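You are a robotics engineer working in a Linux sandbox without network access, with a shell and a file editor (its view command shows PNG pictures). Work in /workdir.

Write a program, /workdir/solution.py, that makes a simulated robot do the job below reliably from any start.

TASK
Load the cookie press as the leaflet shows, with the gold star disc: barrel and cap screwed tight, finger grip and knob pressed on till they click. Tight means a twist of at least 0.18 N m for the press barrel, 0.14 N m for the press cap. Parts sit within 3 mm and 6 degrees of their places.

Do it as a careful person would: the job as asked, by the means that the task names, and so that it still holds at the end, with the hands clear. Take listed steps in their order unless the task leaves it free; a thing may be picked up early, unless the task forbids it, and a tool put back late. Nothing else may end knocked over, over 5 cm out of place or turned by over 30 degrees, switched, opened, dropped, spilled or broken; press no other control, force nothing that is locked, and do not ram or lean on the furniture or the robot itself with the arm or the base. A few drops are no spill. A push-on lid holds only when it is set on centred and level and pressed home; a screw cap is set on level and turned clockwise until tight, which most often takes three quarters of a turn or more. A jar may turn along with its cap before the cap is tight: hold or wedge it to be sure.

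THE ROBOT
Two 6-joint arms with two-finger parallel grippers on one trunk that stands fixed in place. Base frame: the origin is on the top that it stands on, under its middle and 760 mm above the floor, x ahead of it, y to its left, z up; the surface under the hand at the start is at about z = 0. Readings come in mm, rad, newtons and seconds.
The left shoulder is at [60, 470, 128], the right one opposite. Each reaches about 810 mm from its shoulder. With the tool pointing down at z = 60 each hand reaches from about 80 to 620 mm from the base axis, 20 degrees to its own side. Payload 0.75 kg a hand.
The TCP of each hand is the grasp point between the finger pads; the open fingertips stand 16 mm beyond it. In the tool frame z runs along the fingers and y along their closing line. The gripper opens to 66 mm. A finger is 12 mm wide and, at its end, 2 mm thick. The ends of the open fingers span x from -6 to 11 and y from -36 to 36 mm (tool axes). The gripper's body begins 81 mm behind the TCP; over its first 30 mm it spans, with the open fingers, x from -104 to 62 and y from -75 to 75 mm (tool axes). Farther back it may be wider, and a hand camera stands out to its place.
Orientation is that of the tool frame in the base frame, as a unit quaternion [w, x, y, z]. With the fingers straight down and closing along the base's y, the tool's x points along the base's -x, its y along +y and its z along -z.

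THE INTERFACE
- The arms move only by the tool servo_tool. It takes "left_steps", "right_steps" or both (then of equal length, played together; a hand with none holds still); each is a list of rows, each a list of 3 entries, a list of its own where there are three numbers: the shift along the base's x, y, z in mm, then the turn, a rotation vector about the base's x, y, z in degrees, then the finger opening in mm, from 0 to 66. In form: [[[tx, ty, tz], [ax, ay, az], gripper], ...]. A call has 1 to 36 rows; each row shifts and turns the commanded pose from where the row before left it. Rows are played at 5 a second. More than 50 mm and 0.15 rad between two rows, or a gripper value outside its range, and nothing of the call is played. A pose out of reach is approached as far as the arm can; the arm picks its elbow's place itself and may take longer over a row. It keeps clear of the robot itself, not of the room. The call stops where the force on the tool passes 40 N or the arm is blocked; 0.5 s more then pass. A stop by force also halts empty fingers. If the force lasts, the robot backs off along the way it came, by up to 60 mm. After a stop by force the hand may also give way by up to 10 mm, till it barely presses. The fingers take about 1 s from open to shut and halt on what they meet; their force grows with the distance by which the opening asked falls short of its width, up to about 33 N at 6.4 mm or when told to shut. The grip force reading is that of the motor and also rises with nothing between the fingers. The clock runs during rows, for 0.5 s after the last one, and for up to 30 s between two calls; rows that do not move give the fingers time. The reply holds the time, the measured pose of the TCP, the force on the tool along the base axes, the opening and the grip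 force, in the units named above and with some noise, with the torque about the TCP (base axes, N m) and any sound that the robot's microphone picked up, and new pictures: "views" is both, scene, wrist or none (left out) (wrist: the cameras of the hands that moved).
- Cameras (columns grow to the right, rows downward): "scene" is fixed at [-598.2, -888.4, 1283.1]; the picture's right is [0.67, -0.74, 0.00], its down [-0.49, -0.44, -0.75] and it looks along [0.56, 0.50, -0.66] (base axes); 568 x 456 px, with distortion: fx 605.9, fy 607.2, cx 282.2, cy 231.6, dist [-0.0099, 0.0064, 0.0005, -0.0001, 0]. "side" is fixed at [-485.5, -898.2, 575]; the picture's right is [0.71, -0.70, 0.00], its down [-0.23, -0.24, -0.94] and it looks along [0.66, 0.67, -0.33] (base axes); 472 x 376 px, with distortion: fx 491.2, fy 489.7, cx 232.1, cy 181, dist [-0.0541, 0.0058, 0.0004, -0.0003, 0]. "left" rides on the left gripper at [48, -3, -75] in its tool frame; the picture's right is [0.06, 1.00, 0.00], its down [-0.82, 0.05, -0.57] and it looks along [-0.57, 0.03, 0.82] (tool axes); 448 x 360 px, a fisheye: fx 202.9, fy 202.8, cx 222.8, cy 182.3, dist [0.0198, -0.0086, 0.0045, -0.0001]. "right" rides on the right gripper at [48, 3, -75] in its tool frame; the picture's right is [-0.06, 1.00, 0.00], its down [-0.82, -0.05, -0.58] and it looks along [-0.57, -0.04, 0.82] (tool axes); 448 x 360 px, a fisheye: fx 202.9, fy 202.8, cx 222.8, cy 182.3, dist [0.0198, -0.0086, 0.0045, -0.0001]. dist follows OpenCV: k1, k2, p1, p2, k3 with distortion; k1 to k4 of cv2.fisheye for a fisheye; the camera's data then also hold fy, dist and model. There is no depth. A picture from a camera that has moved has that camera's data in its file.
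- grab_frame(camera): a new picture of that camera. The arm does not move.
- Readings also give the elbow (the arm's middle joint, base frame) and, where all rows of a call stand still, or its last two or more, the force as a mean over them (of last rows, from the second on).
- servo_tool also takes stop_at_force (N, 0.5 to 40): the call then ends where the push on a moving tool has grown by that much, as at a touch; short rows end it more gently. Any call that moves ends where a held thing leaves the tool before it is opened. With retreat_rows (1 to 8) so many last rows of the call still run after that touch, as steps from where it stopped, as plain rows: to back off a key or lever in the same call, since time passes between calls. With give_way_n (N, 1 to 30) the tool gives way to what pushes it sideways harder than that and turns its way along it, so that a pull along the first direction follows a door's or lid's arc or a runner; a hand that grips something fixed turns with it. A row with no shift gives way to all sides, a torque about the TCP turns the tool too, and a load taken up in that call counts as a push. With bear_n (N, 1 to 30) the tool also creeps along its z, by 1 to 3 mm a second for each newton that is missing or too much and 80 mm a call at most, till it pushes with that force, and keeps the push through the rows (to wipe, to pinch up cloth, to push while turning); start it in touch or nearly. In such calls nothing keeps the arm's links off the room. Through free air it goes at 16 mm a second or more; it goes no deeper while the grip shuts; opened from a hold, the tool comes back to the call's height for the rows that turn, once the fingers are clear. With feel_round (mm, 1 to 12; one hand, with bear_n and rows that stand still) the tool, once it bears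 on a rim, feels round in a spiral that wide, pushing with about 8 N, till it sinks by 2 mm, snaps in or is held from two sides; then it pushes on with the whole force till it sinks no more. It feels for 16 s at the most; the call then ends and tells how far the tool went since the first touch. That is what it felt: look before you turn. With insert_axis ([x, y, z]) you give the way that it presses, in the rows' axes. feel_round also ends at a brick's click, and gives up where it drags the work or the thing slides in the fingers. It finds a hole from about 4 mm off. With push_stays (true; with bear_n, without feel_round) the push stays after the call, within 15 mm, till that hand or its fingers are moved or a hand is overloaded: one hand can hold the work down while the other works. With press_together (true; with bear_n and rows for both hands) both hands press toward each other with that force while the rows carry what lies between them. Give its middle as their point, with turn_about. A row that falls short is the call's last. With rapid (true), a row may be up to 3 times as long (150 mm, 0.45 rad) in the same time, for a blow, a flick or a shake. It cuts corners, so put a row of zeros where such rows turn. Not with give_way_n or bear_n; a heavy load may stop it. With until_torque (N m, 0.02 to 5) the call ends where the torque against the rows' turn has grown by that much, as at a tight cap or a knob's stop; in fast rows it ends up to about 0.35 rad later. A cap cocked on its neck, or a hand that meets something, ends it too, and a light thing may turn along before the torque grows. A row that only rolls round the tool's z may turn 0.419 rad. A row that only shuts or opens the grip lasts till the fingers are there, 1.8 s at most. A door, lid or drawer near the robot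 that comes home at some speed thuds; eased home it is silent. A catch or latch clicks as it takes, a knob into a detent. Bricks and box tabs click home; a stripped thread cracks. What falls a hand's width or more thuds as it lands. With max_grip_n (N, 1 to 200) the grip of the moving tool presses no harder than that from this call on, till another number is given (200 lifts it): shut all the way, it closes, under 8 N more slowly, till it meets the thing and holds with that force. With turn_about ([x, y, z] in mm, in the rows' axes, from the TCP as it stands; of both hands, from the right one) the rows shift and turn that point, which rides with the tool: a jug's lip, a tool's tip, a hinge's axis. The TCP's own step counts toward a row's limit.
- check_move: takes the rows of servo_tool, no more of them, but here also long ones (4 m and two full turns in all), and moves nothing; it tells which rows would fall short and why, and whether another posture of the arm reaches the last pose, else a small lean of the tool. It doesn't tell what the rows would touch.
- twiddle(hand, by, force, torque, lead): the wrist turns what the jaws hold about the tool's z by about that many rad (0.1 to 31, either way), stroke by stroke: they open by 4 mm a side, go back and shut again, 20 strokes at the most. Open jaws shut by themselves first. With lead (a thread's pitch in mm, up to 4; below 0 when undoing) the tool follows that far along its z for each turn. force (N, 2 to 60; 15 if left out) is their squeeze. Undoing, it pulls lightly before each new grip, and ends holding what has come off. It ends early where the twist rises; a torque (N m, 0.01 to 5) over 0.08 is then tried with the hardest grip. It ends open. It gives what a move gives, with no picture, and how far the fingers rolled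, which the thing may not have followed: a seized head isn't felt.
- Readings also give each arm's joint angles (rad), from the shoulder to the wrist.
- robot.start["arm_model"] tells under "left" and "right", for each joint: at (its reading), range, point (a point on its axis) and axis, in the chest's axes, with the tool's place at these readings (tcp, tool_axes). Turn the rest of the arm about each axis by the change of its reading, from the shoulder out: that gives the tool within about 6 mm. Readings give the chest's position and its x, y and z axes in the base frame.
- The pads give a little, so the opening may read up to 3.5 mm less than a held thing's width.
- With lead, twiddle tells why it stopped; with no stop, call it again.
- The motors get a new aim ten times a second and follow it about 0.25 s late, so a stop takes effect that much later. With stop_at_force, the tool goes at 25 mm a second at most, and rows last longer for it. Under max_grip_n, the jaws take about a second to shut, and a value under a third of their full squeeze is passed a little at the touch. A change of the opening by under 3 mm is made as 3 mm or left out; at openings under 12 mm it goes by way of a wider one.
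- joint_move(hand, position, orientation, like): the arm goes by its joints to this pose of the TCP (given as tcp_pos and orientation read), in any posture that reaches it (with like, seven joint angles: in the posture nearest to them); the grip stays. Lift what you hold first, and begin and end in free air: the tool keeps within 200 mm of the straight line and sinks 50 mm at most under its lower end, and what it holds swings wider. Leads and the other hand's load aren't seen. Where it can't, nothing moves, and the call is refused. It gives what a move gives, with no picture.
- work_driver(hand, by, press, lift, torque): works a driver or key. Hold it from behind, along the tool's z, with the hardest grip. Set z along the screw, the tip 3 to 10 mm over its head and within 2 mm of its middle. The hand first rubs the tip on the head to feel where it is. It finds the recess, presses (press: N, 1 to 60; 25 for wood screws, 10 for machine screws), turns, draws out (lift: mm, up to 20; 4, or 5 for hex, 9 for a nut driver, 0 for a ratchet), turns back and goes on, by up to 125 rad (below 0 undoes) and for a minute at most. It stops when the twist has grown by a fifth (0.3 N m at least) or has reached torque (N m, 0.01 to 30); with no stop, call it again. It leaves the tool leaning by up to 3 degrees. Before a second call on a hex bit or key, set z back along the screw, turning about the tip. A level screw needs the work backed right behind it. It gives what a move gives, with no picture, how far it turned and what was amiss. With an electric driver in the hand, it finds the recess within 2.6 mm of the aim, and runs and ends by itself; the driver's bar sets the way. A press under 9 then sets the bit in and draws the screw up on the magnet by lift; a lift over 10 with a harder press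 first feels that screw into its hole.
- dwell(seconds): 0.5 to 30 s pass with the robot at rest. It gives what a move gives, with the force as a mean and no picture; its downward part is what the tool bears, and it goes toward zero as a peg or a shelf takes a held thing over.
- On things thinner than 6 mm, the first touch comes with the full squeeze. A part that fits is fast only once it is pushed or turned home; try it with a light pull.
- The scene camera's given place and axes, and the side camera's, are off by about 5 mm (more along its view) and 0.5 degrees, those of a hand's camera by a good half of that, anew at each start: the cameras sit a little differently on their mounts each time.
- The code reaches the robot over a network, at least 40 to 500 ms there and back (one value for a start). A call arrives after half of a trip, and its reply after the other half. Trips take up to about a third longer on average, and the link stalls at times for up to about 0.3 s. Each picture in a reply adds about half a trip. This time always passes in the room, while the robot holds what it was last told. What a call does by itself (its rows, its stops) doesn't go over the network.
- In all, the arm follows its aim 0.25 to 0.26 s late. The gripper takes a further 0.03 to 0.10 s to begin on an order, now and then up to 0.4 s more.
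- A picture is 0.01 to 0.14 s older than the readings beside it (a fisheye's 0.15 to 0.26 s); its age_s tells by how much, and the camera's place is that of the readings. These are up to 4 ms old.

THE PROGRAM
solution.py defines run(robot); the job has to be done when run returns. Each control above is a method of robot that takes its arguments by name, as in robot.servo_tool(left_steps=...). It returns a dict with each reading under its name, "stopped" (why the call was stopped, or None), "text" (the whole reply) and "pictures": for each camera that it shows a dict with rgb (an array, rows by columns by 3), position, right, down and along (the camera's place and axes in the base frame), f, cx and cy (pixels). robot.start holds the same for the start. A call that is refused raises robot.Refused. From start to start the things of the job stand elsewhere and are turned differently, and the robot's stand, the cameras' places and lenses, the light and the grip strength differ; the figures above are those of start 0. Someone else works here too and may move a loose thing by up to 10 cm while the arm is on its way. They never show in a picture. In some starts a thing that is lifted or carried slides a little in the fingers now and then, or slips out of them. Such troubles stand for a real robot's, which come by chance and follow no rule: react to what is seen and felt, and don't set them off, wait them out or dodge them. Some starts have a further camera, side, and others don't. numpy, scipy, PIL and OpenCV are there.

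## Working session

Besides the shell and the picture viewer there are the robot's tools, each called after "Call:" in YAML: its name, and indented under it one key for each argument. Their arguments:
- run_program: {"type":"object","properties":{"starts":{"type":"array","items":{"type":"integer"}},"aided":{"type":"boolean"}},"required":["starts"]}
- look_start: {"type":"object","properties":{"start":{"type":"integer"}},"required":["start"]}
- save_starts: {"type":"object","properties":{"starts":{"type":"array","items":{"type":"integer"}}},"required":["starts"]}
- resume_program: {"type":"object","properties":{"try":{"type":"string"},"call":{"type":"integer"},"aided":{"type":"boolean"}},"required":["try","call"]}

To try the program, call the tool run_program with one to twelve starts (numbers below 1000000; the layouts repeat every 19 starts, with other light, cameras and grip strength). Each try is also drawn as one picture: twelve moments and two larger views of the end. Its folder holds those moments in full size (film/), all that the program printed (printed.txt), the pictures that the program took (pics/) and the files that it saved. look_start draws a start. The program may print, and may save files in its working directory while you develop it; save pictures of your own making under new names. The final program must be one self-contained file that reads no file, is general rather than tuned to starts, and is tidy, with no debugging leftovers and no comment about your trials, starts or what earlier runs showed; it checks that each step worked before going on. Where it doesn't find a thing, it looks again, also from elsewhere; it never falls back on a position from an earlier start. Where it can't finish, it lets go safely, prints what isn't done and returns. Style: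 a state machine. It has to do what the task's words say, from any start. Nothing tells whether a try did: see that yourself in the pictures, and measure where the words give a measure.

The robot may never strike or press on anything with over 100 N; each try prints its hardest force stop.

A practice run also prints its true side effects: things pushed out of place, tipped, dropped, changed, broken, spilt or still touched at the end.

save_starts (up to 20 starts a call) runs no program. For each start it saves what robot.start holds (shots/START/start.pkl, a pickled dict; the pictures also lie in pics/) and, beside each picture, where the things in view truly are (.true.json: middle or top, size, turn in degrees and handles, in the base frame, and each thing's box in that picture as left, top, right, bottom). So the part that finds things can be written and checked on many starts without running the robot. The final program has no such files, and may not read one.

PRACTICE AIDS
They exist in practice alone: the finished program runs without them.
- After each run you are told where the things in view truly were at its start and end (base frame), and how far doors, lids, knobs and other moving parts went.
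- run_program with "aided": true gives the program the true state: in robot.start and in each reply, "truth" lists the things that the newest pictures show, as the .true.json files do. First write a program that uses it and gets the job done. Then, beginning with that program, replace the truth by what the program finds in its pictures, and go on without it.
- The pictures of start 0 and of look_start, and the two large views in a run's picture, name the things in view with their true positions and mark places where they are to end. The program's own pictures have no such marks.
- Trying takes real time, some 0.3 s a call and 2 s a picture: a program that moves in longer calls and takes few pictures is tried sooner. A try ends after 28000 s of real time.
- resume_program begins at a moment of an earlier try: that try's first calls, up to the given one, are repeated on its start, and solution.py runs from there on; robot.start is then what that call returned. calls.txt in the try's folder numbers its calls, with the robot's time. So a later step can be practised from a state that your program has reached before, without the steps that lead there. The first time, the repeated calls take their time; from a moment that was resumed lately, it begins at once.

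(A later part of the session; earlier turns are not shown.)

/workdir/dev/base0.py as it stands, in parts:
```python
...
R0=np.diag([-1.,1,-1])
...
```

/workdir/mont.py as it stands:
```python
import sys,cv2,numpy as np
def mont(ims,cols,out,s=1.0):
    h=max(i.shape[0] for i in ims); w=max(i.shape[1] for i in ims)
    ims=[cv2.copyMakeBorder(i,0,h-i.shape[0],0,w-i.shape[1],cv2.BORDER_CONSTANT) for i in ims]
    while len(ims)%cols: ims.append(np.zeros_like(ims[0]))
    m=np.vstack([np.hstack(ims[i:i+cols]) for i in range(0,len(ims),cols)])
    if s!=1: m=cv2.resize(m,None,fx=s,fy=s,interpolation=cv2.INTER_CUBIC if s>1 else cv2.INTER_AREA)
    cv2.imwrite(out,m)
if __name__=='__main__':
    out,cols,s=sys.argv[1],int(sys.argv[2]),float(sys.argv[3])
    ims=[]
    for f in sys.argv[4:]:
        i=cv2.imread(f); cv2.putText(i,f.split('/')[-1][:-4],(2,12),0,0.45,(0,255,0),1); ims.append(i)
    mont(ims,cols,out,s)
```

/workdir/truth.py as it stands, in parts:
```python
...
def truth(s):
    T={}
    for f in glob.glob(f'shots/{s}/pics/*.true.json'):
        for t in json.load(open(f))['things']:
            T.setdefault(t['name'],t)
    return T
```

```bash
cd /workdir; D=$(ls -d runs/* | tail -1); echo $D; cut -c1-100 $D/printed.txt | awk '{print}' | tail -30; F=($(ls $D/pics/*.png | grep -v /000)); echo ${#F[@]}; python3 mont.py v/a.png 4 1.1 ${F[@]:1:16}; python3 mont.py v/b.png 4 1.1 ${F[@]:17:16}
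```

```text
runs/004_start0
left cmd [347. 121. 155.] err [-1.3  2.9 -1.7] [ 0.8 -0.5 -0.1] F [-4.5, 4.8, -2.5] t 52.3 None
left cmd [307. 121. 155.] err [ 2.4 -0.3 -7.2] [0.5 0.8 0.4] F [4.0, -5.6, 0.3] t 55.5 None
left cmd [307. 121. 200.] err [  0.1   0.7 -12.2] [1.2 1.3 0.1] F [0.7, 0.4, -3.2] t 56.8 None
left cmd [288. 209. 200.] err [ 0.2 -1.1 -2.9] [ 0.8  0.2 -0.5] F [3.6, -4.0, 1.5] t 59.4 None
left cmd [288. 209. 130.] err [-0.6  0.5  2.5] [-0.1 -0.6 -0.3] F [-0.1, -0.7, 3.0] t 61.4 None
left cmd [288. 209. 130.] err [-0.7  1.1  1. ] [-0.5  0.3 -0. ] F [2.0, -0.6, 1.3] t 64.6 None
left cmd [288. 209. 200.] err [-1.7  1.7 -8.8] [ 0.5  1.2 -0.2] F [-0.1, -0.3, -4.1] t 66.1 None
left cmd [317.   4. 200.] err [ 1.4  1.3 -2.5] [ 0.9 -0.2 -0.2] F [-6.1, 10.0, -4.9] t 68.8 None
left cmd [317.   4.  55.] err [1.  1.6 1.5] [ 0.2 -0.5 -0.2] F [0.8, -1.0, 2.3] t 71.6 None
left cmd [347.   4.  55.] err [-1.   3.1 -3.4] [ 0.8 -0.2  0.1] F [-5.3, 8.6, -1.6] t 73.3 None
left cmd [317.   4. 200.] err [ 0.4  1.9 -3.9] [ 0.9 -0.2 -0.2] F [-5.4, 10.7, -4.4] t 75.3 None
left cmd [200. 250. 250.] err [ 1.6 -1.2  1.7] [ 0.5 -0.3 -0.1] F [2.1, -3.4, 1.9] t 78.1 None
right cmd [ 250. -100.  250.] err [-0.4 -3.1  3.6] [0.6 0.  0.1] F [-2.5, -5.8, -3.7] t 81.6 None
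right cmd [250. -60. 200.] err [-0.7 -4.8  4.6] [-0.1  1.1 -0.4] F [-2.6, -5.4, -1.2] t 84.6 None
right cmd [250. -60. 200.] err [-0.7 -4.8  4.6] [-0.1  1.1 -0.4] F [-2.5, -4.5, -1.6] t 85.7 None
right cmd [149. -85. 200.] err [ 0.3 -0.8  0. ] [-0.6  0.   0.1] F [1.5, 6.8, 1.0] t 88.1 None
right cmd [149. -85.  65.] err [-0.5 -3.3  9.8] [ 0.7 -0.6  0. ] F [0.2, 0.1, 1.6] t 90.7 None
right cmd [149. -85.  65.] err [-0.9 -4.3  6.2] [0.2 0.9 0. ] F [-1.5, -4.1, 0.3] t 93.9 None
right cmd [149. -95.  65.] err [ 0.6 -3.3  2.2] [-0.7  0.9  0.4] F [1.2, 5.5, -1.9] t 96.3 None
right cmd [149. -95. 200.] err [-0.6 -4.5 -2.7] [-0.9  1.1  0.7] F [-0.1, 0.9, -3.1] t 98.2 None
right cmd [ 226. -191.  200.] err [-2.2 -2.9  6.1] [ 0.6 -0.2  0.6] F [-2.4, -3.7, -2.2] t 101.0 Non
right cmd [ 226. -191.   70.] err [-1.7 -1.8  8.8] [ 0.9 -0.5  0.2] F [-0.5, 1.0, 1.7] t 103.6 None
right cmd [ 226. -191.   70.] err [-1.5 -2.2  5.8] [-0.1  1.   0.6] F [2.2, 3.8, -0.5] t 107.0 None
right cmd [ 211. -236.   70.] err [-1.1 -1.7  8.2] [0.1 1.1 1. ] F [2.1, 2.4, 0.3] t 109.0 None
right cmd [ 211. -236.  200.] err [-0.8 -2.8  1.5] [-0.2  1.5  0.8] F [0.5, 0.7, -3.7] t 111.0 None
right cmd [ 276. -117.  200.] err [-0.6 -2.2  5.1] [ 0.5 -0.1  0.7] F [-2.1, -4.6, -2.6] t 114.0 Non
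right cmd [ 276. -117.  145.] err [-0.6 -2.6 10.4] [ 0.7 -0.3  0.3] F [1.5, 0.1, 1.6] t 115.8 None
right cmd [ 276. -117.  145.] err [-1.  -1.8  0.7] [-0.4  1.8  0.5] F [2.2, 3.8, -0.1] t 119.2 None
right cmd [ 216. -117.  115.] err [-0.6 -5.8  6.5] [ 0.2 -0.2  0.8] F [-0.3, -3.4, -0.8] t 122.4 Non
right cmd [ 250. -200.  220.] err [-1.6 -2.2  2.6] [0.2 0.3 0.2] F [-0.9, 0.7, -2.9] t 124.4 None
30
```

View /workdir/v/a.png

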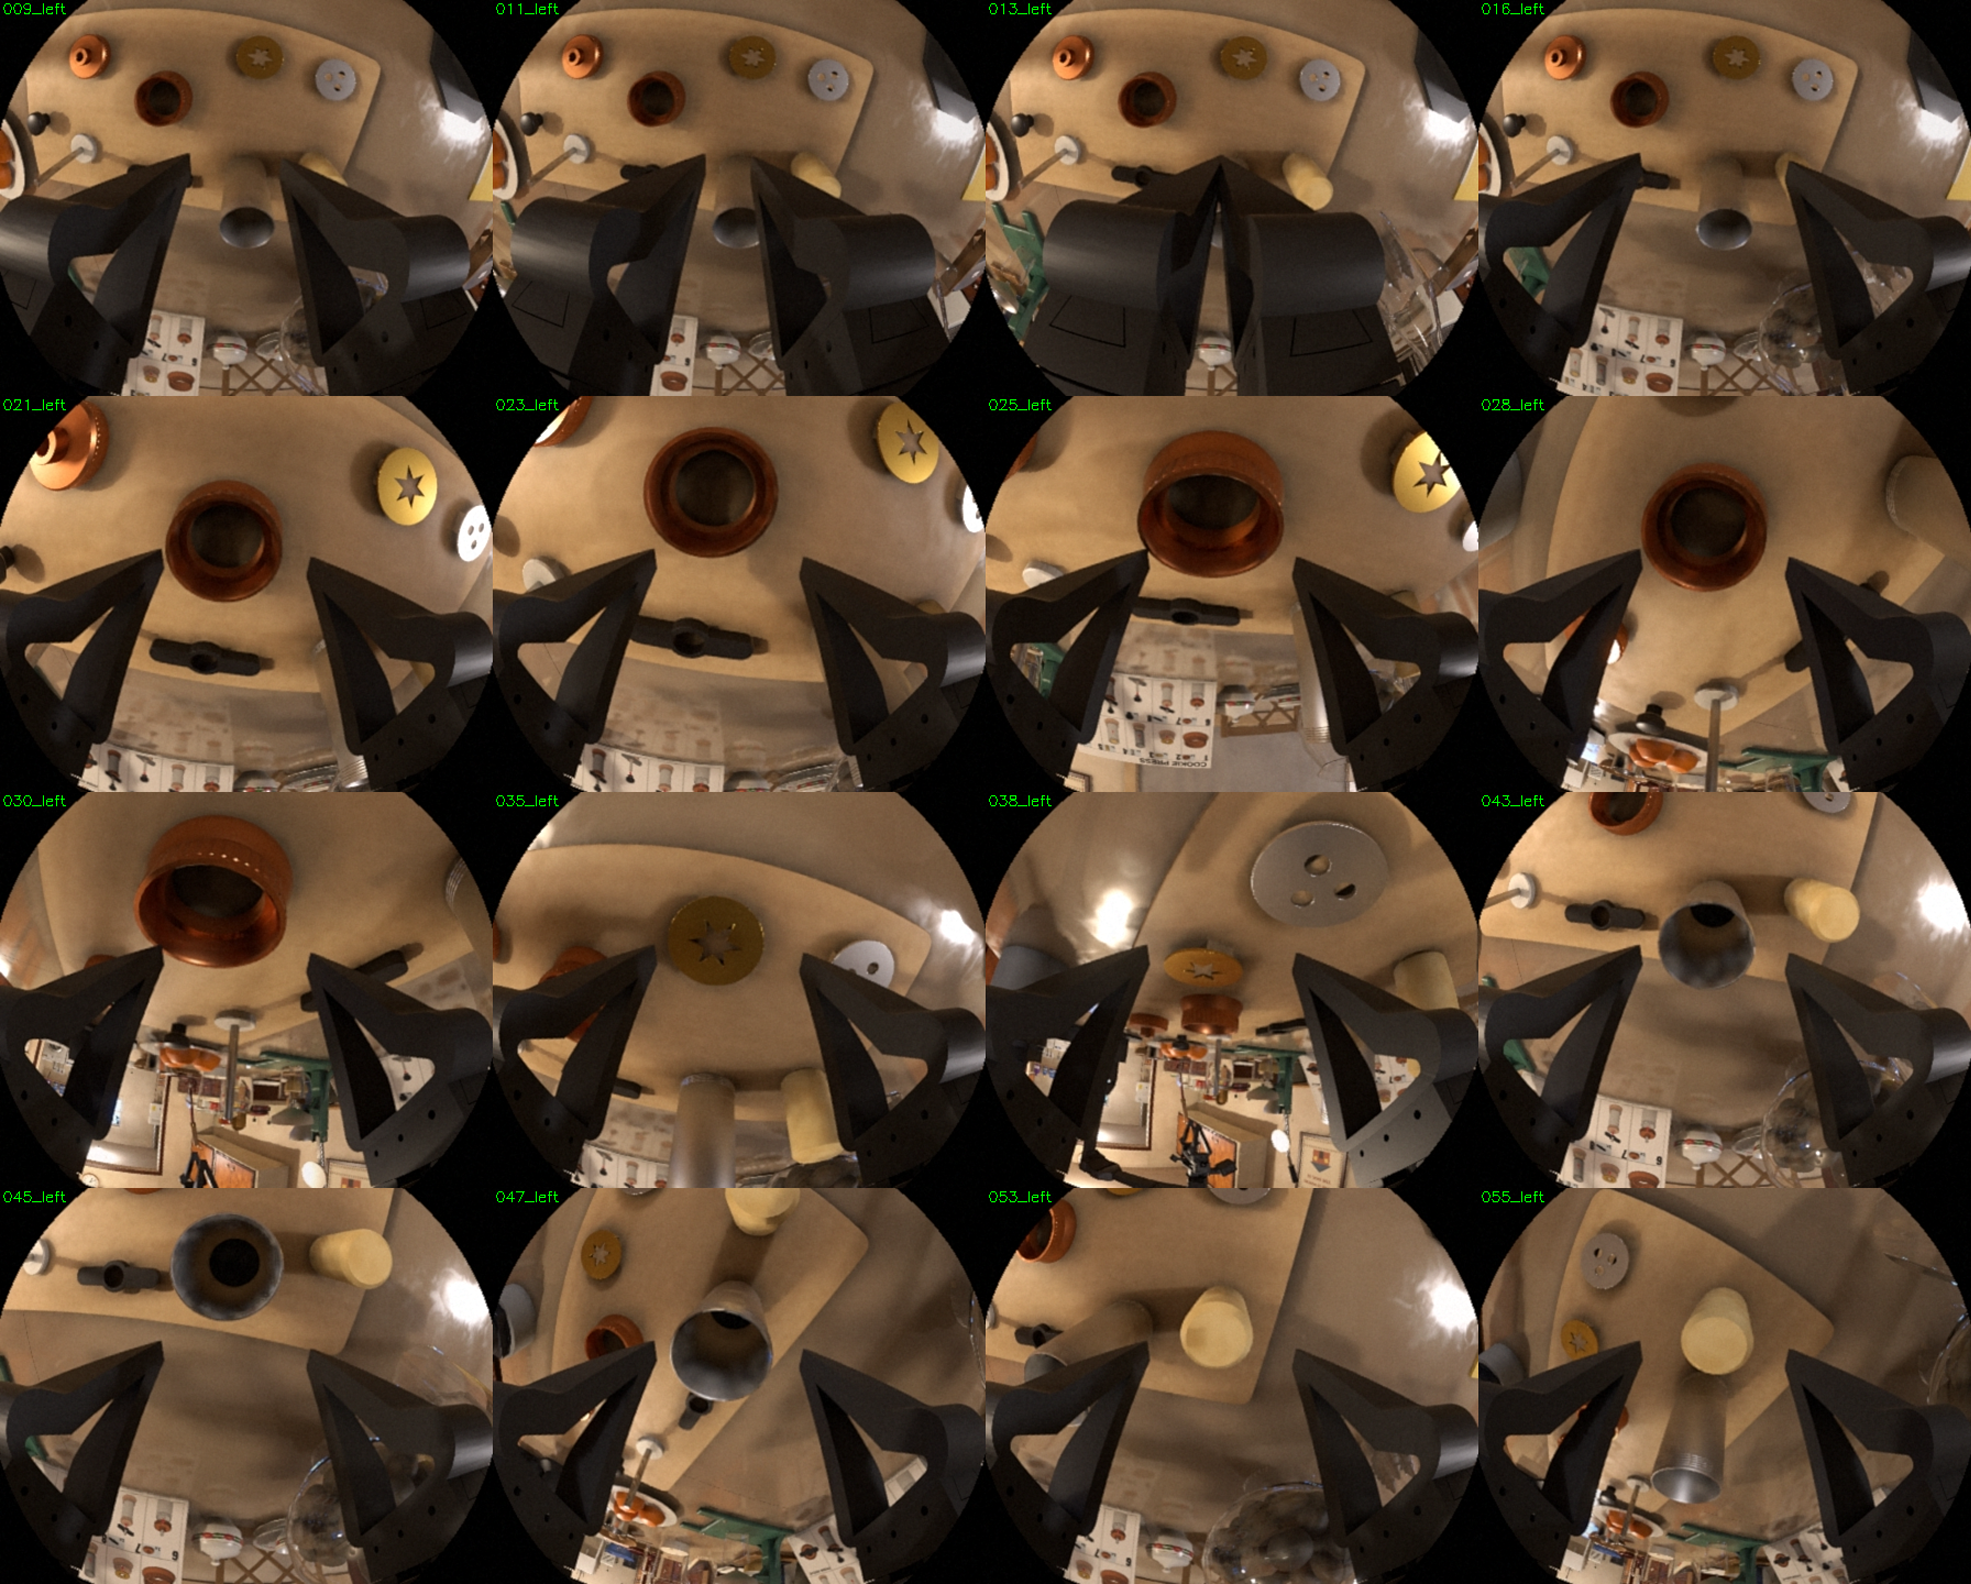

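View /workdir/v/b.png

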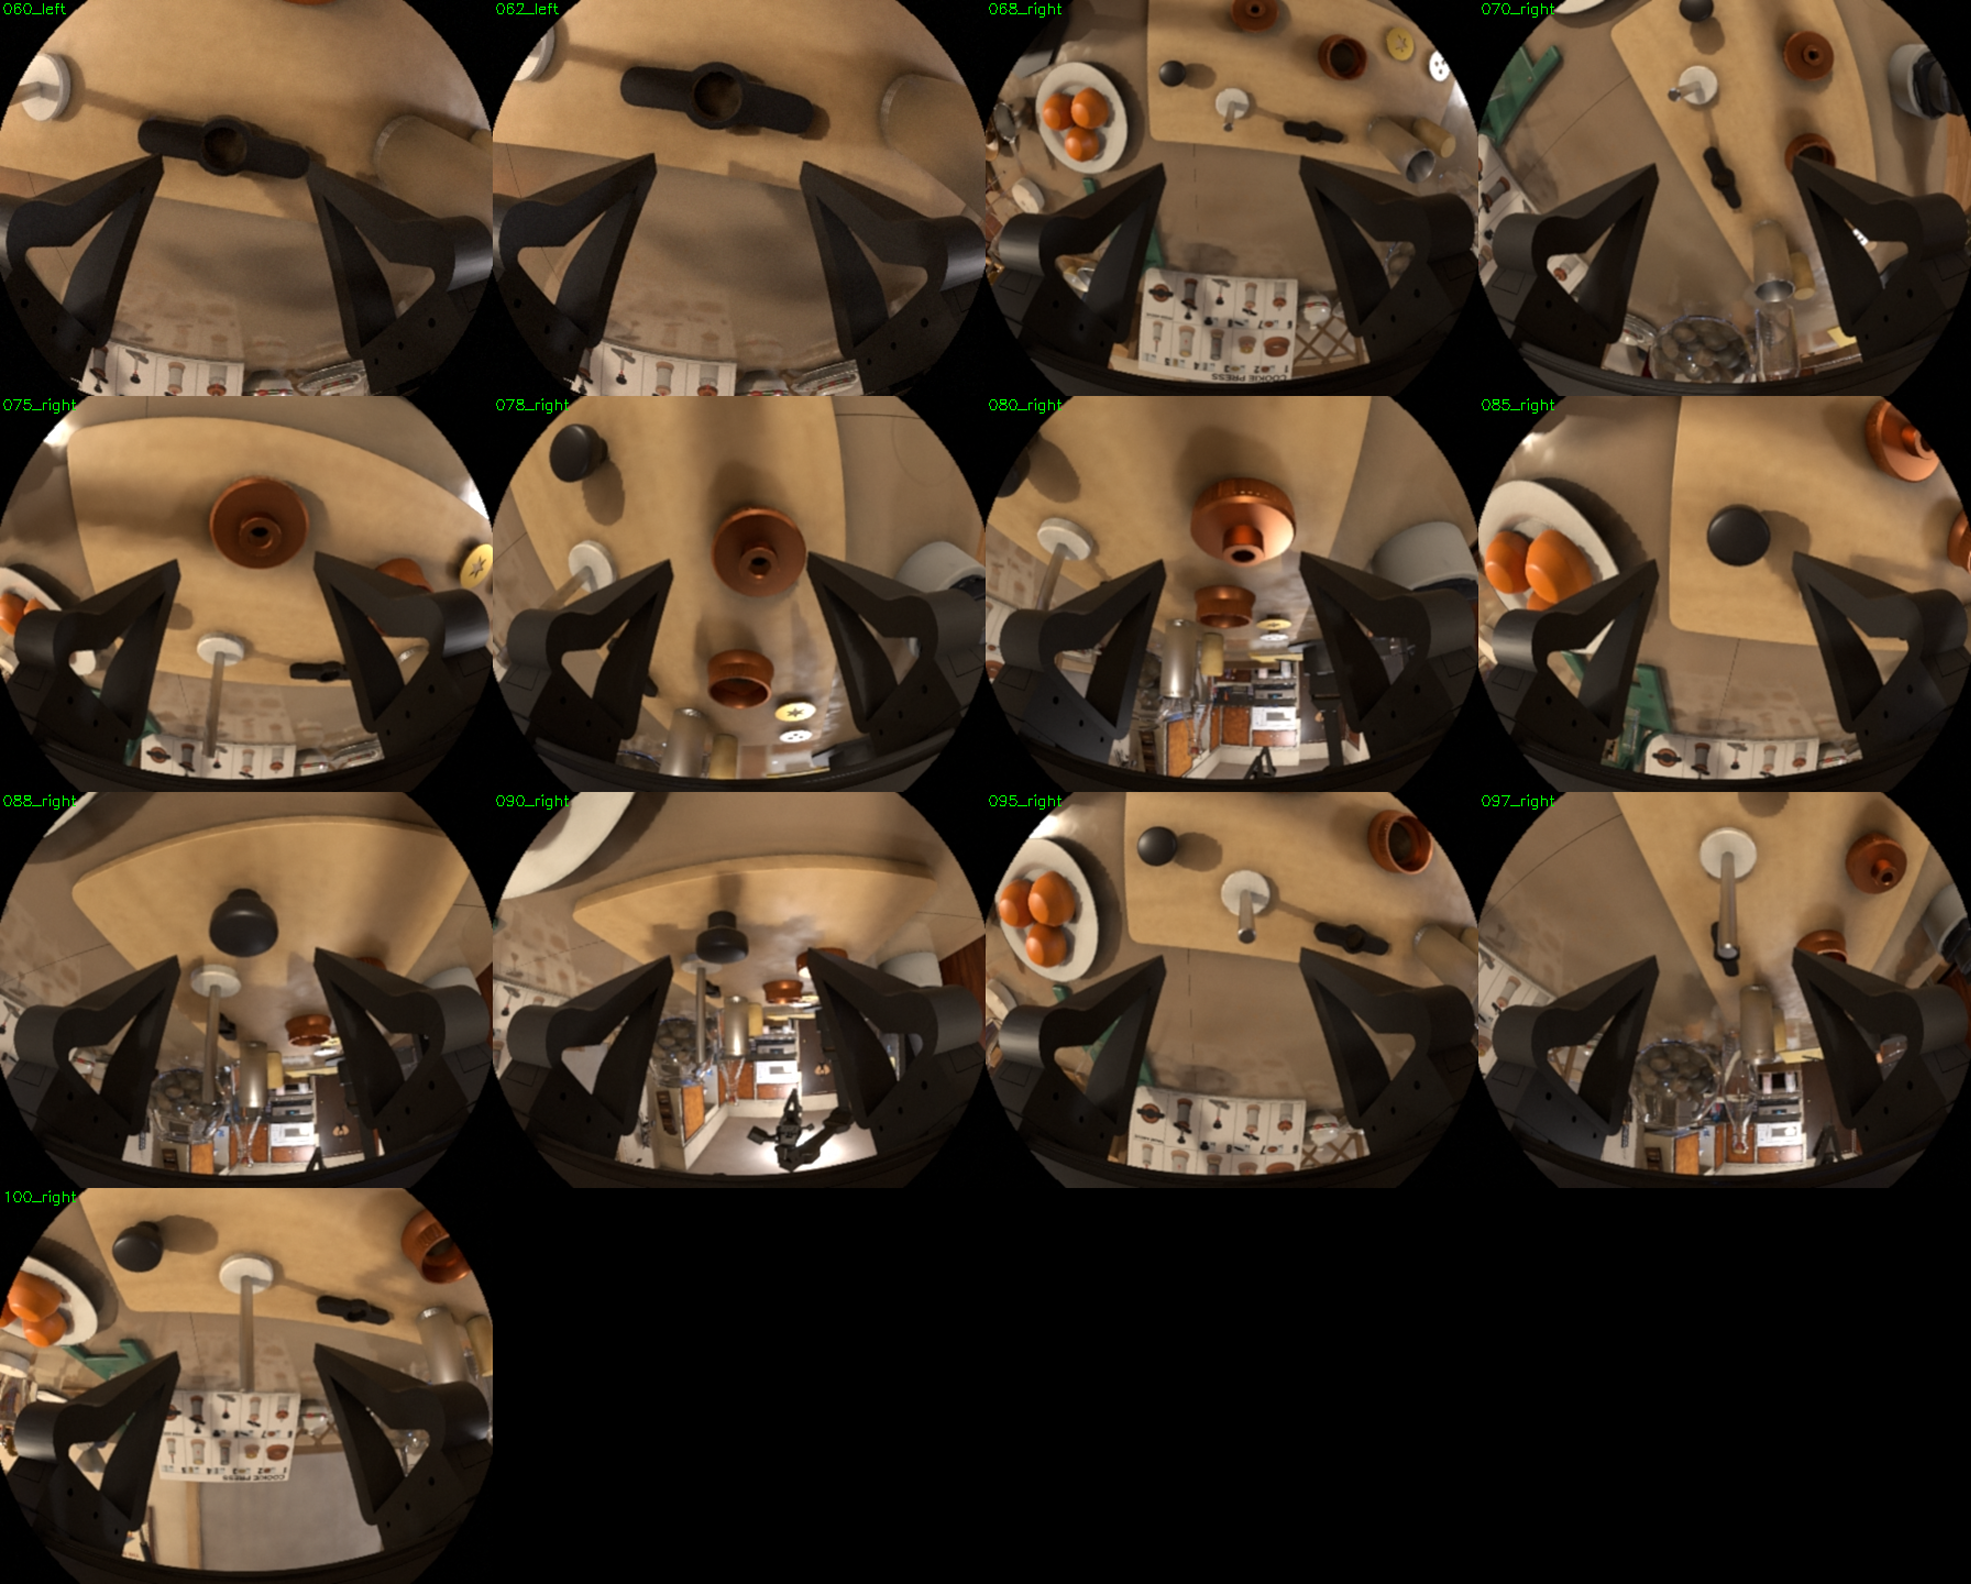

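```bash
cd /workdir; python3 -c "
import cv2,numpy as np
from mont import mont
out=[]
for f in ['runs/004_start0/pics/043_left.png','runs/002_start0/pics/012_left.png','shots/7/pics/000_right.png','shots/12/pics/000_right.png']:
    im=cv2.imread(f); L=np.log(im.astype('f4')+10)
    b,g,r=L[...,0],L[...,1],L[...,2]
    def sh(x,lo,hi): return cv2.cvtColor(np.clip((x-lo)/(hi-lo)*255,0,255).astype('u1'),cv2.COLOR_GRAY2BGR)
    out+=[im[:260],sh(r-g,0,0.6)[:260],sh(g-b,0,0.9)[:260],sh((g-b)-1.5*(r-g),-0.3,0.4)[:260]]
mont(out,4,'v/a.png',1.1)
"
```

```text
(no output)
```

View /workdir/v/a.png

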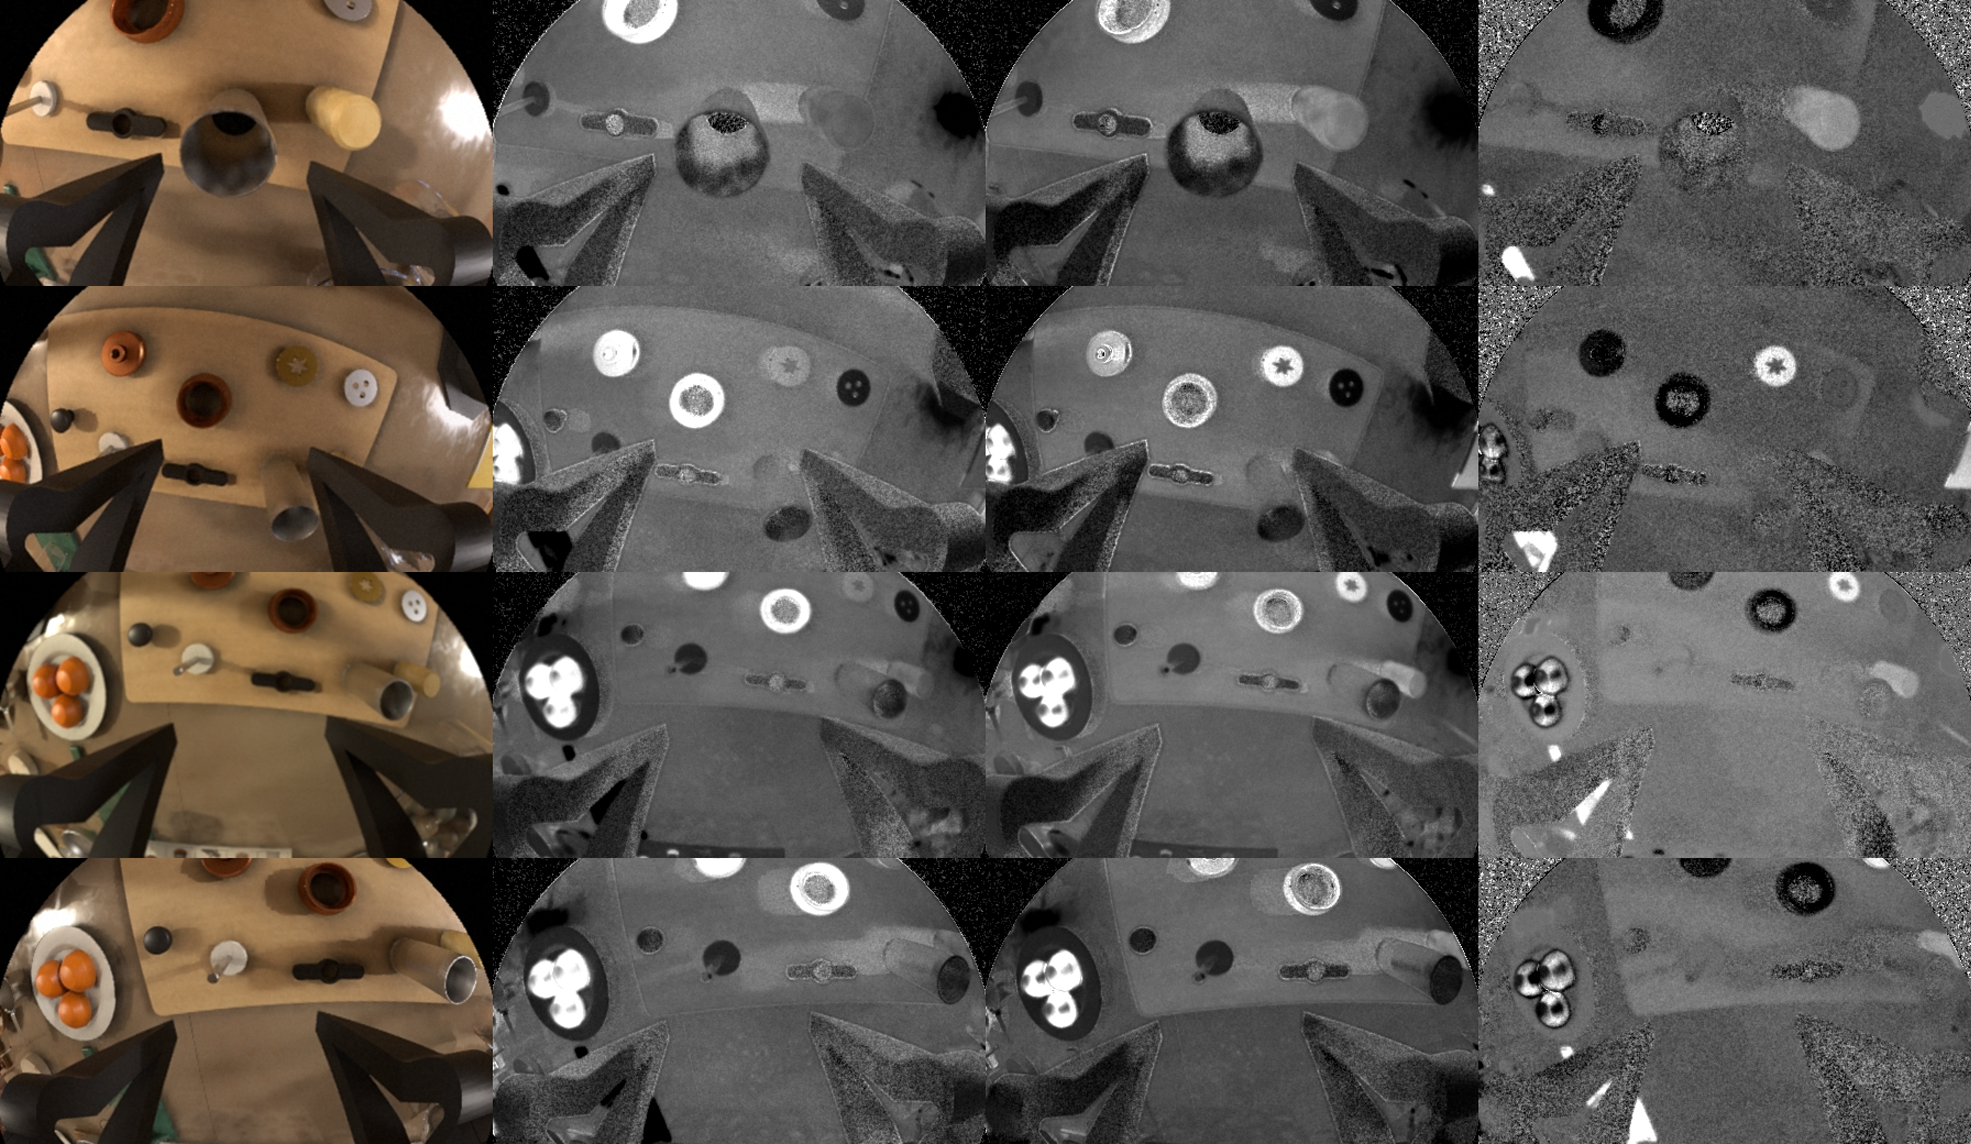

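```bash
cd /workdir; cat > dev/vis0.py <<'E'
import numpy as np, cv2, pickle
from scipy.spatial.transform import Rotation as Rot
from scipy.ndimage import map_coordinates
def rv2R(v): return cv2.Rodrigues(np.asarray(v,float))[0]
def unit(v): return v/np.linalg.norm(v,axis=-1,keepdims=True)
class Pic:
    def __init__(s,d):
        s.d=d; s.rgb=d['rgb']; s.f=np.array([d['f'],d.get('fy',d['f'])]); s.c=np.array([d['cx'],d['cy']]); s.k=np.array(d['dist'])
        R=np.array([d['right'],d['down'],d['along']]).T; u,_,v=np.linalg.svd(R); s.R=u@v; s.p=np.array(d['position'],float)
        s.R0,s.p0=s.R.copy(),s.p.copy()
        im=s.rgb.astype('f4'); L=np.log(im+20)
        r,g,b=L[...,0],L[...,1],L[...,2]
        s.feat=np.dstack([(r+2*g+b)/4,1.5*(r-g),2.0*((g-b)-1.5*(r-g))])
        s.feat=cv2.GaussianBlur(s.feat,(0,0),0.6)
        s.lin=(im/255)**2.2
        yy,xx=np.mgrid[:im.shape[0],:im.shape[1]]
        s.ok=(np.hypot(xx-s.c[0],yy-s.c[1])<218)&(xx>2)&(yy>2)&(xx<im.shape[1]-3)&(yy<im.shape[0]-3)
    def pc(s,X):
        r=np.hypot(X[...,0],X[...,1])+1e-9; t=np.arctan2(r,X[...,2]); t2=t*t; k=s.k
        td=t*(1+t2*(k[0]+t2*(k[1]+t2*(k[2]+t2*k[3]))))
        td=np.where(t>1.5,t,td)
        return X[...,:2]*(td/r)[...,None]*s.f+s.c
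    def proj(s,X): return s.pc((np.asarray(X,float)-s.p)@s.R)
    def rays(s,uv):
        x=(np.asarray(uv,float)-s.c)/s.f; td=np.linalg.norm(x,axis=-1)+1e-12; t=td.copy(); k=s.k
        for _ in range(6):
            t2=t*t; t=td/(1+t2*(k[0]+t2*(k[1]+t2*(k[2]+t2*k[3]))))
        return np.concatenate([x*(np.sin(t)/td)[...,None],np.cos(t)[...,None]],-1)
    def samp(s,im,uv):
        sh=uv.shape[:-1]; m=uv.reshape(-1,sh[-1],2).astype('f4')
        return cv2.remap(im,m[...,0],m[...,1],cv2.INTER_LINEAR,borderMode=cv2.BORDER_REPLICATE).reshape(sh+im.shape[2:])
    def valid(s,uv):
        i=np.clip(np.round(uv).astype(int),0,[s.ok.shape[1]-1,s.ok.shape[0]-1]); return s.ok[i[...,1],i[...,0]]
class Lathe:
    """profile counter-clockwise in (r,z)"""
    def __init__(s,prof,crease=()):
        s.prof=np.array(prof,float); s.crease=crease
        P=s.prof; s.rmax=P[:,0].max(); s.h=P[:,1].max()
        s.grid=np.zeros((int(s.h*4)+3,int(s.rmax*4)+3),'u1'); cv2.fillPoly(s.grid,[np.round(P*4*8).astype('i4')],1,shift=3)
        s.grid=cv2.erode(s.grid,np.ones((3,3),'u1'))
    def inside(s,X):
        r=np.clip((np.hypot(X[...,0],X[...,1])*4+.5).astype(int),0,s.grid.shape[1]-1); z=(X[...,2]*4+.5).astype(int)
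        return (s.grid[np.clip(z,0,s.grid.shape[0]-1),r]>0)&(z>=0)
    def contour(s,c,step=3.):
        P=s.prof; n=len(P); D=np.roll(P,-1,0)-P; N=unit(np.c_[D[:,1],-D[:,0]]); out=[]
        rho=np.hypot(c[0],c[1]); pc=np.arctan2(c[1],c[0])
        for i in range(n):
            r,z=P[i]; n1,n2=N[i-1],N[i]
            if r>0 and n1[0]*n2[1]-n1[1]*n2[0]>1e-6:
                m=max(16,int(2*np.pi*r/step)); ph=pc+(np.arange(m)+.5)*2*np.pi/m
                a=rho*np.cos(ph-pc)-r; f1=n1[0]*a+n1[1]*(c[2]-z); f2=n2[0]*a+n2[1]*(c[2]-z)
                k=(f1*f2<0)|((f1>0)&(f2>0)&(i in s.crease)); ph=ph[k]; nb=n1+n2
                e=np.c_[np.cos(ph),np.sin(ph),0*ph]
                out.append(np.c_[e*r+[0,0,z],-e[:,1],e[:,0],0*ph,e*nb[0]+[0,0,nb[1]],0*ph+i,0*ph,(f1*f2>0)[k]])
            L=np.linalg.norm(D[i])
            if abs(N[i,0])>1e-6 and N[i,0]>0 and r+D[i,0]>0:
                co=(r-N[i,1]*(c[2]-z)/N[i,0])/rho
                if abs(co)<1:
                    m=max(1,int(L/step)); t=(np.arange(m)+.5)/m; Q=P[i]+t[:,None]*D[i]
                    for sg in(-1,1):
                        ph=pc+sg*np.arccos(co); e=np.array([np.cos(ph),np.sin(ph),0])
                        T=e*D[i,0]/L+[0,0,D[i,1]/L]; nn=e*N[i,0]+[0,0,N[i,1]]
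                        out.append(np.c_[Q[:,:1]*e+Q[:,1:]*[0,0,1],np.tile(np.r_[T,nn,i],(m,1)),t,0*t])
        return np.vstack(out)
class Prism:
    def __init__(s,poly,z0,z1):
        s.poly=np.array(poly,float); s.z0,s.z1=z0,z1; s.rmax=np.linalg.norm(s.poly,axis=1).max(); s.h=z1
        s.o=s.poly.min(0)-1; sz=((s.poly.max(0)-s.o)*2+4).astype(int)
        s.grid=np.zeros(sz[::-1],'u1'); cv2.fillPoly(s.grid,[np.round((s.poly-s.o)*16).astype('i4')],1,shift=3); s.grid=cv2.erode(s.grid,np.ones((3,3),'u1'))
    def inside(s,X):
        i=np.clip(((X[...,:2]-s.o)*2+.5).astype(int),0,np.array(s.grid.shape[::-1])-1)
        return (s.grid[i[...,1],i[...,0]]>0)&(X[...,2]>s.z0+.2)&(X[...,2]<s.z1-.2)
    def contour(s,c,step=3.):
        out=[]; P=s.poly
        for i in range(len(P)):
            d=P[(i+1)%len(P)]-P[i]; L=np.linalg.norm(d); m=max(1,int(L/step)); t=(np.arange(m)+.5)/m; Q=P[i]+t[:,None]*d; n=np.array([d[1],-d[0]])/L
            front=(c[:2]-Q[0])@n>0; top=front!=(c[2]>s.z1) or s.rmax>200
            out.append(np.c_[Q,0*t+(s.z1 if top else s.z0),np.tile(np.r_[d/L,0,n,1 if top else -1,i],(m,1)),t,0*t+(front and s.rmax>200)])
        return np.vstack(out)
def rrect(a,b,r,n=4):
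    P=[]
    for k,(sx,sy) in enumerate([(1,1),(-1,1),(-1,-1),(1,-1)]):
        for t in np.linspace(0,np.pi/2,n+1)+k*np.pi/2: P.append([sx*(a-r)+r*np.cos(t),sy*(b-r)+r*np.sin(t)])
    return P
def gripoutline(R=16.5,w=10,L=48):
    a=np.arcsin(w/R); h=[[R*np.cos(t),R*np.sin(t)] for t in np.linspace(a,np.pi-a,9)]+[[-L+w+w*np.cos(t),w*np.sin(t)] for t in np.linspace(np.pi/2,1.5*np.pi,7)]
    return h+[[-x,-y] for x,y in h]
SH={'cookie press foot':Lathe([(31,0),(34,0),(34,2),(29,13),(29,27),(26,27),(26,14),(20,14),(20,12),(26,12)],(4,5)),
 'star disc':Lathe([(0,0),(24.5,0),(24.5,2),(0,2)]),
 'dough log':Lathe([(0,0),(19,0),(21,2),(21,76),(19,78),(0,78)]),
 'press plunger':Lathe([(0,0),(22.5,0),(22.5,7),(4,7),(4,108),(0,108)]),
 'press barrel':Lathe([(23.5,0),(25,0),(25,115),(23.5,115)],(3,)),
 'press cap':Lathe([(0,0),(29,0),(29,13),(26,16),(10,17),(10,28),(5,28),(5,15),(0,15)]),
 'finger grip':Prism(gripoutline(),0,11),
 'plunger knob':Lathe([(0,0),(10,0),(10,11),(16,16),(18,22),(16,28),(10,31),(0,32)]),
 'baking board':Prism(rrect(250,130,14),0,12)}
SH['clover disc']=SH['star disc']
def poses(truth):
    O={}
    for t in truth:
        if t['name'] in SH: O[t['name']]=[np.array([t['centre'][0],t['centre'][1],t['foot_top_z'][0]],float),rv2R([0,0,np.radians(t['yaw'])])]
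    return O
def visible(pic,name,O,step=3.):
    p,R=O[name]; C=SH[name].contour((pic.p-p)@R,step*(3 if name=='baking board' else 1))
    X=C[:,:3]@R.T+p; uv=pic.proj(X); k=pic.valid(uv); C,X,uv=C[k],X[k],uv[k]
    d=unit(pic.p-X); hid=np.zeros(len(X),bool)
    for n,(q,Q) in O.items():
        if n=='baking board': continue
        sh=SH[n]; Xl=(X-q)@Q+(C[:,6:9]*0.3 if n==name else 0); dl=d@Q; cen=np.array([0,0,sh.h/2]); rad=np.hypot(sh.rmax,sh.h/2)
        t0=((cen-Xl)*dl).sum(1); near=np.linalg.norm(Xl+dl*t0[:,None]-cen,axis=1)<rad
        if near.any():
            t=np.maximum(t0[near,None]+np.arange(-rad,rad,1.),1.)
            hid[near]|=sh.inside(Xl[near,None]+dl[near,None]*t[...,None]).any(1)
    C,X,uv=C[~hid],X[~hid],uv[~hid]
    T=unit(pic.proj(X+0.1*C[:,3:6]@R.T)-uv); N=np.c_[T[:,1],-T[:,0]]
    N*=np.sign(((pic.proj(X+0.1*C[:,6:9]@R.T)-uv)*N).sum(1))[:,None]
    return C,X,uv,N
def profile(pic,uv,N,offs,im=None):
    im=pic.feat if im is None else im
    T=np.c_[-N[:,1],N[:,0]]; base=uv[:,None]+N[:,None]*offs[None,:,None]
    return sum(pic.samp(im,base+T[:,None]*t) for t in(-1.2,0,1.2))/3
def energy(pic,uv,N,rng):
    offs=np.arange(-rng-1,rng+1.01,.5); F=profile(pic,uv,N,offs)
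    return offs[2:-2],np.linalg.norm(F[:,4:]-F[:,:-4],axis=-1)
def measure(pic,uv,N,rng):
    offs,E=energy(pic,uv,N,rng+.5)
    pk=(E[:,1:-1]>=E[:,:-2])&(E[:,1:-1]>E[:,2:])
    S=np.where(pk,E[:,1:-1]*np.exp(-.5*(offs[1:-1]/(rng*.8))**2),0); j=S.argmax(1)+1; i=np.arange(len(uv))
    a,b,c=E[i,j-1],E[i,j],E[i,j+1]; o=offs[j]+.25*(a-c)/np.minimum(a-2*b+c,-1e-9)
    good=(S.max(1)>0)&(b>0.05)
    return np.where(good,o,0),np.where(good,b,0)
def fingermask(pic):
    g=cv2.GaussianBlur(pic.rgb.max(2).astype('f4'),(0,0),1)
    m=(g<75).astype('u1'); m[:135]=0
    n,l=cv2.connectedComponents(m); keep=np.unique(np.r_[l[300,60:110],l[300,340:390]]); keep=keep[keep>0]
    m=cv2.dilate(np.isin(l,keep).astype('u1'),np.ones((7,7),'u1')); pic.ok&=m==0; pic.ok[250:,:110]=0; pic.ok[250:,340:]=0
def overlay(pic,O,s=2,names=None):
    im=cv2.resize(pic.rgb[...,::-1],None,fx=s,fy=s,interpolation=cv2.INTER_CUBIC)
    for n in names or O:
        C,X,uv,N=visible(pic,n,O,2.)
        for u in uv: cv2.circle(im,tuple(np.round(((u+.5)*s-.5)*16).astype(int)),10,(0,255,0),-1,cv2.LINE_AA,4)
    return im
def coarse(pic,O):
    G=[cv2.GaussianBlur(pic.feat,(0,0),2.)]; gx=cv2.Sobel(G[0],-1,1,0)/8; gy=cv2.Sobel(G[0],-1,0,1)/8
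    for rng,st,tr in[(6,1.0,0),(1.5,.5,6)]:
        D=[visible(pic,n,O,6.) for n in O]; X=np.vstack([d[1] for d in D]); N=np.vstack([d[3] for d in D])
        best=(-1,)
        a=np.arange(-rng,rng+.01,st)
        for dz in ([-12,0] if not tr else [-6,-3,0,3,6]):
          for dx,dy in ([(0,0)] if not tr else [(x,y) for x in(-4,0,4) for y in(-4,0,4)]):
            p=pic.p+[dx,dy,dz]; Xc=(X-p)@pic.R
            for rz in a[::2]:
                W=np.radians([[x,y,rz] for x in a for y in a]); Rs=Rot.from_rotvec(W).as_matrix()
                uv=pic.pc(np.einsum('nj,kji->kni',Xc,Rs))
                e=np.linalg.norm(pic.samp(gx,uv)*N[:,:1]+pic.samp(gy,uv)*N[:,1:],axis=-1)
                sc=(np.tanh(e/.05)*pic.valid(uv)).sum(1); k=sc.argmax()
                if sc[k]>best[0]: best=(sc[k],p,pic.R@Rs[k])
        pic.p,pic.R=best[1],best[2]
def planes(pic,uv,N,o):
    u=uv+N*o[:,None]; T=np.c_[-N[:,1],N[:,0]]
    return unit(np.cross(pic.rays(u+T),pic.rays(u)))
def refine(pic,O,rngs=(5,4,3,2,2,1.5)):
    for rng in rngs:
        A=[];b=[];W=[]
        for n in O:
            C,X,uv,N=visible(pic,n,O)
            if len(X)<5: continue
            o,e=measure(pic,uv,N,rng); m=planes(pic,uv,N,o); Xc=(X-pic.p)@pic.R; d=np.linalg.norm(Xc,axis=1)
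            A.append(np.c_[-m,np.cross(m,Xc)]/d[:,None]*203); b.append((m*Xc).sum(1)/d*203); W.append(np.tanh(e/.2))
        A=np.vstack(A);b=np.concatenate(b);W=np.concatenate(W); x=np.zeros(6)
        for it in range(8):
            r=b+A@x; w=W/(1+(r/(rng*.3))**2)
            H=A.T@(A*w[:,None])+np.diag([.02]*3+[100]*3); x=-np.linalg.solve(H,A.T@(b*w))
        pic.p=pic.p+pic.R@x[:3]; pic.R=pic.R@rv2R(x[3:])
    return np.sqrt((w*r*r).sum()/w.sum()),(np.abs(r)<1)[W>0].sum()/len(r)
def load(run):
    L=pickle.load(open(f'runs/{run}/log.pkl','rb')); out=[]; last=L[0][2]; truth={t['name']:t for t in last['truth']}
    for n,k,r in L[1:]:
        if 'left_tcp_pos' in r: last=r
        for t in r.get('truth',[]): truth[t['name']]=t
        if n=='grab_frame':
            pic=Pic(r['pictures'][k['camera']]); pic.h=k['camera']; pic.read=last; pic.truth=list(truth.values()); fingermask(pic); out.append(pic)
    return L[0][2],out
E
cat > dev/t1.py <<'E'
import sys; sys.path.insert(0,'dev'); sys.path.insert(0,'.')
from vis0 import *; from mont import mont; import time
np.set_printoptions(suppress=True,linewidth=200)
res={}; ims=[]
for run in ['002_start0','004_start0']:
    st,P=load(run)
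    for i,pic in enumerate(P):
        O=poses(pic.truth); t=time.time(); coarse(pic,O); q=refine(pic,O)
        print(run,i,pic.h,np.round(q,2),(pic.p-pic.p0).round(1),Rot.from_matrix(pic.R@pic.R0.T).as_rotvec(degrees=True).round(2),O['cookie press foot'][0])
        res[run,i]=(pic.p,pic.R); ims.append(overlay(pic,O,2))
pickle.dump(res,open('dev/poses0.pkl','wb'))
mont([ims[i][:520] for i in (2,10,14,15,21,23)],2,'v/a.png')
E
time python3 dev/t1.py
```

```text
002_start0 0 left [0.37 0.82] [5.6 8.4 0.9] [0.55 2.69 0.74] [212.  17.  12.]
002_start0 1 left [0.38 0.85] [5.7 9.8 0.6] [0.57 2.4  0.63] [212.  17.  12.]
002_start0 2 left [0.39 0.82] [7.4 9.2 0.9] [0.63 2.9  1.09] [212.  17.  12.]
002_start0 3 left [0.39 0.8 ] [5.1 7.5 0.5] [0.62 2.81 1.24] [212.  17.  12.]
002_start0 4 left [0.39 0.89] [ 6.1  7.4 -0.2] [0.02 2.34 1.19] [212.  17.  12.]
002_start0 5 left [0.41 0.77] [ 6.6  4.1 -0.5] [0.27 2.02 1.33] [212.  17.  12.]
002_start0 6 left [0.42 0.77] [ 8.8  3.7 -2.7] [0.   2.52 1.3 ] [212.  17.  12.]
002_start0 7 left [0.44 0.75] [ 8.   5.8 -2.1] [0.36 2.37 1.42] [212.  17.  12.]
002_start0 8 left [0.42 0.8 ] [4.3 6.9 0.9] [0.66 3.   1.17] [212.  17.  12.]
002_start0 9 left [0.38 0.83] [6.  8.5 0.6] [0.45 2.85 1.34] [212.  17.  12.]
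002_start0 10 left [0.38 0.77] [ 4.6  7.5 -0.1] [0.61 2.15 1.71] [212.  17.  12.]
002_start0 11 left [0.37 0.83] [ 4.6  7.8 -0.5] [0.56 2.26 2.02] [212.  17.  12.]
002_start0 12 left [0.37 0.85] [5.3 5.9 0.6] [0.01 3.12 1.9 ] [212.  17.  12.]
002_start0 13 left [0.46 0.79] [4.7 7.3 0.4] [0.08 2.65 1.53] [212.  17.  12.]
002_start0 14 left [0.32 0.79] [ 5.  10.9 -1. ] [-0.63  2.07  1.31] [212.  17.  12.]
002_start0 15 left [0.41 0.62] [7.5 5.6 2. ] [1.93 2.65 1.42] [212.  17.  12.]
004_start0 0 left [0.38 0.81] [5.6 8.1 0.4] [0.55 2.73 0.92] [212.  17.  12.]
004_start0 1 left [0.39 0.8 ] [ 5.9  8.5 -0. ] [0.48 2.86 1.33] [212.  17.  12.]
004_start0 2 left [0.37 0.84] [ 4.4  8.6 -0.4] [0.45 2.49 1.35] [212.  17.  12.]
004_start0 3 left [0.38 0.83] [ 3.8  8.8 -0.3] [0.41 2.38 1.35] [212.  17.  12.]
004_start0 4 left [0.38 0.82] [5.6 8.2 0.1] [0.51 2.81 1.31] [212.  17.  12.]
004_start0 5 left [0.37 0.82] [5.  7.3 0. ] [0.6  2.16 1.89] [212.  17.  12.]
004_start0 6 left [0.4 0.7] [ 4.7  6.8 -0.2] [0.74 2.25 1.84] [212.  17.  12.]
004_start0 7 left [0.5  0.48] [ 3.7  2.  -7.5] [ 4.28 -1.06  2.96] [206.  23.  12.]
004_start0 8 left [0.44 0.75] [ 7.7  5.7 -0.4] [0.55 2.27 2.01] [201.  35.  12.]
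004_start0 9 left [0.51 0.53] [ 5.1  3.7 -2. ] [ 0.91 -0.33  2.76] [202.  33.  12.]
004_start0 10 left [0.39 0.79] [5.1 8.6 0.4] [0.09 2.62 2.05] [202.  33.  12.]
004_start0 11 left [0.42 0.79] [ 8.8  4.  -4.3] [0.26 1.43 3.2 ] [202.  33.  12.]
004_start0 12 left [0.44 0.75] [3.7 5.8 1.1] [0.35 2.37 1.58] [202.  33.  12.]
004_start0 13 left [0.39 0.77] [3.2 7.9 1.1] [-0.16  2.19  1.42] [202.  33.  12.]
004_start0 14 left [0.42 0.8 ] [ 7.5  5.9 -1.7] [-0.22  2.38  1.55] [202.  33.  12.]
004_start0 15 left [0.37 0.86] [5.3 5.6 0.8] [0.18 3.18 1.94] [202.  33.  12.]
004_start0 16 left [0.35 0.88] [ 5.8  4.4 -2. ] [-0.14  2.39  1.89] [202.  33.  12.]
004_start0 17 left [0.28 0.86] [ 4.7 10.6 -1.2] [-0.68  1.94  1.35] [202.  33.  12.]
004_start0 18 left [0.39 0.78] [ 5.2  9.3 -0.6] [-0.44  2.11  1.55] [202.  33.  12.]
004_start0 19 right [0.45 0.84] [ 0.3  0.9 -2.1] [-3.54 -3.14  1.37] [202.  33.  12.]
004_start0 20 right [0.41 0.87] [ 3.1 -1.6  2.7] [-3.35 -3.02  1.9 ] [202.  33.  12.]
004_start0 21 right [0.39 0.73] [ 0.2 -3.1 -1.4] [-2.75 -3.56  3.98] [202.  33.  12.]
004_start0 22 right [0.37 0.77] [ 5.6 -4.2  2. ] [-2.45 -3.31  3.95] [202.  33.  12.]
004_start0 23 right [0.42 0.8 ] [ 3.3 -5.1 -2.1] [-2.21 -3.3   4.5 ] [202.  33.  12.]
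004_start0 24 right [0.34 0.83] [-1.8 -1.9 -0.9] [-3.72 -3.14  3.7 ] [202.  33.  12.]
004_start0 25 right [0.46 0.74] [ 3.1 -4.7 -3. ] [-2.89 -1.69  5.06] [202.  33.  12.]
004_start0 26 right [0.45 0.72] [-1.  -2.8 -2.9] [-2.17 -1.53  5.76] [202.  33.  12.]
004_start0 27 right [0.4  0.86] [-3.   1.2 -1.6] [-4.28 -3.58  2.58] [202.  33.  12.]
004_start0 28 right [0.37 0.81] [ 4.  -4.6 -1.4] [-3.62 -2.35  3.98] [202.  33.  12.]
004_start0 29 right [0.47 0.75] [ 0.9  0.7 -0.7] [-2.01 -4.48  2.97] [202.  33.  12.]
real	0m51.779s
user	0m50.984s
sys	0m0.780s
```

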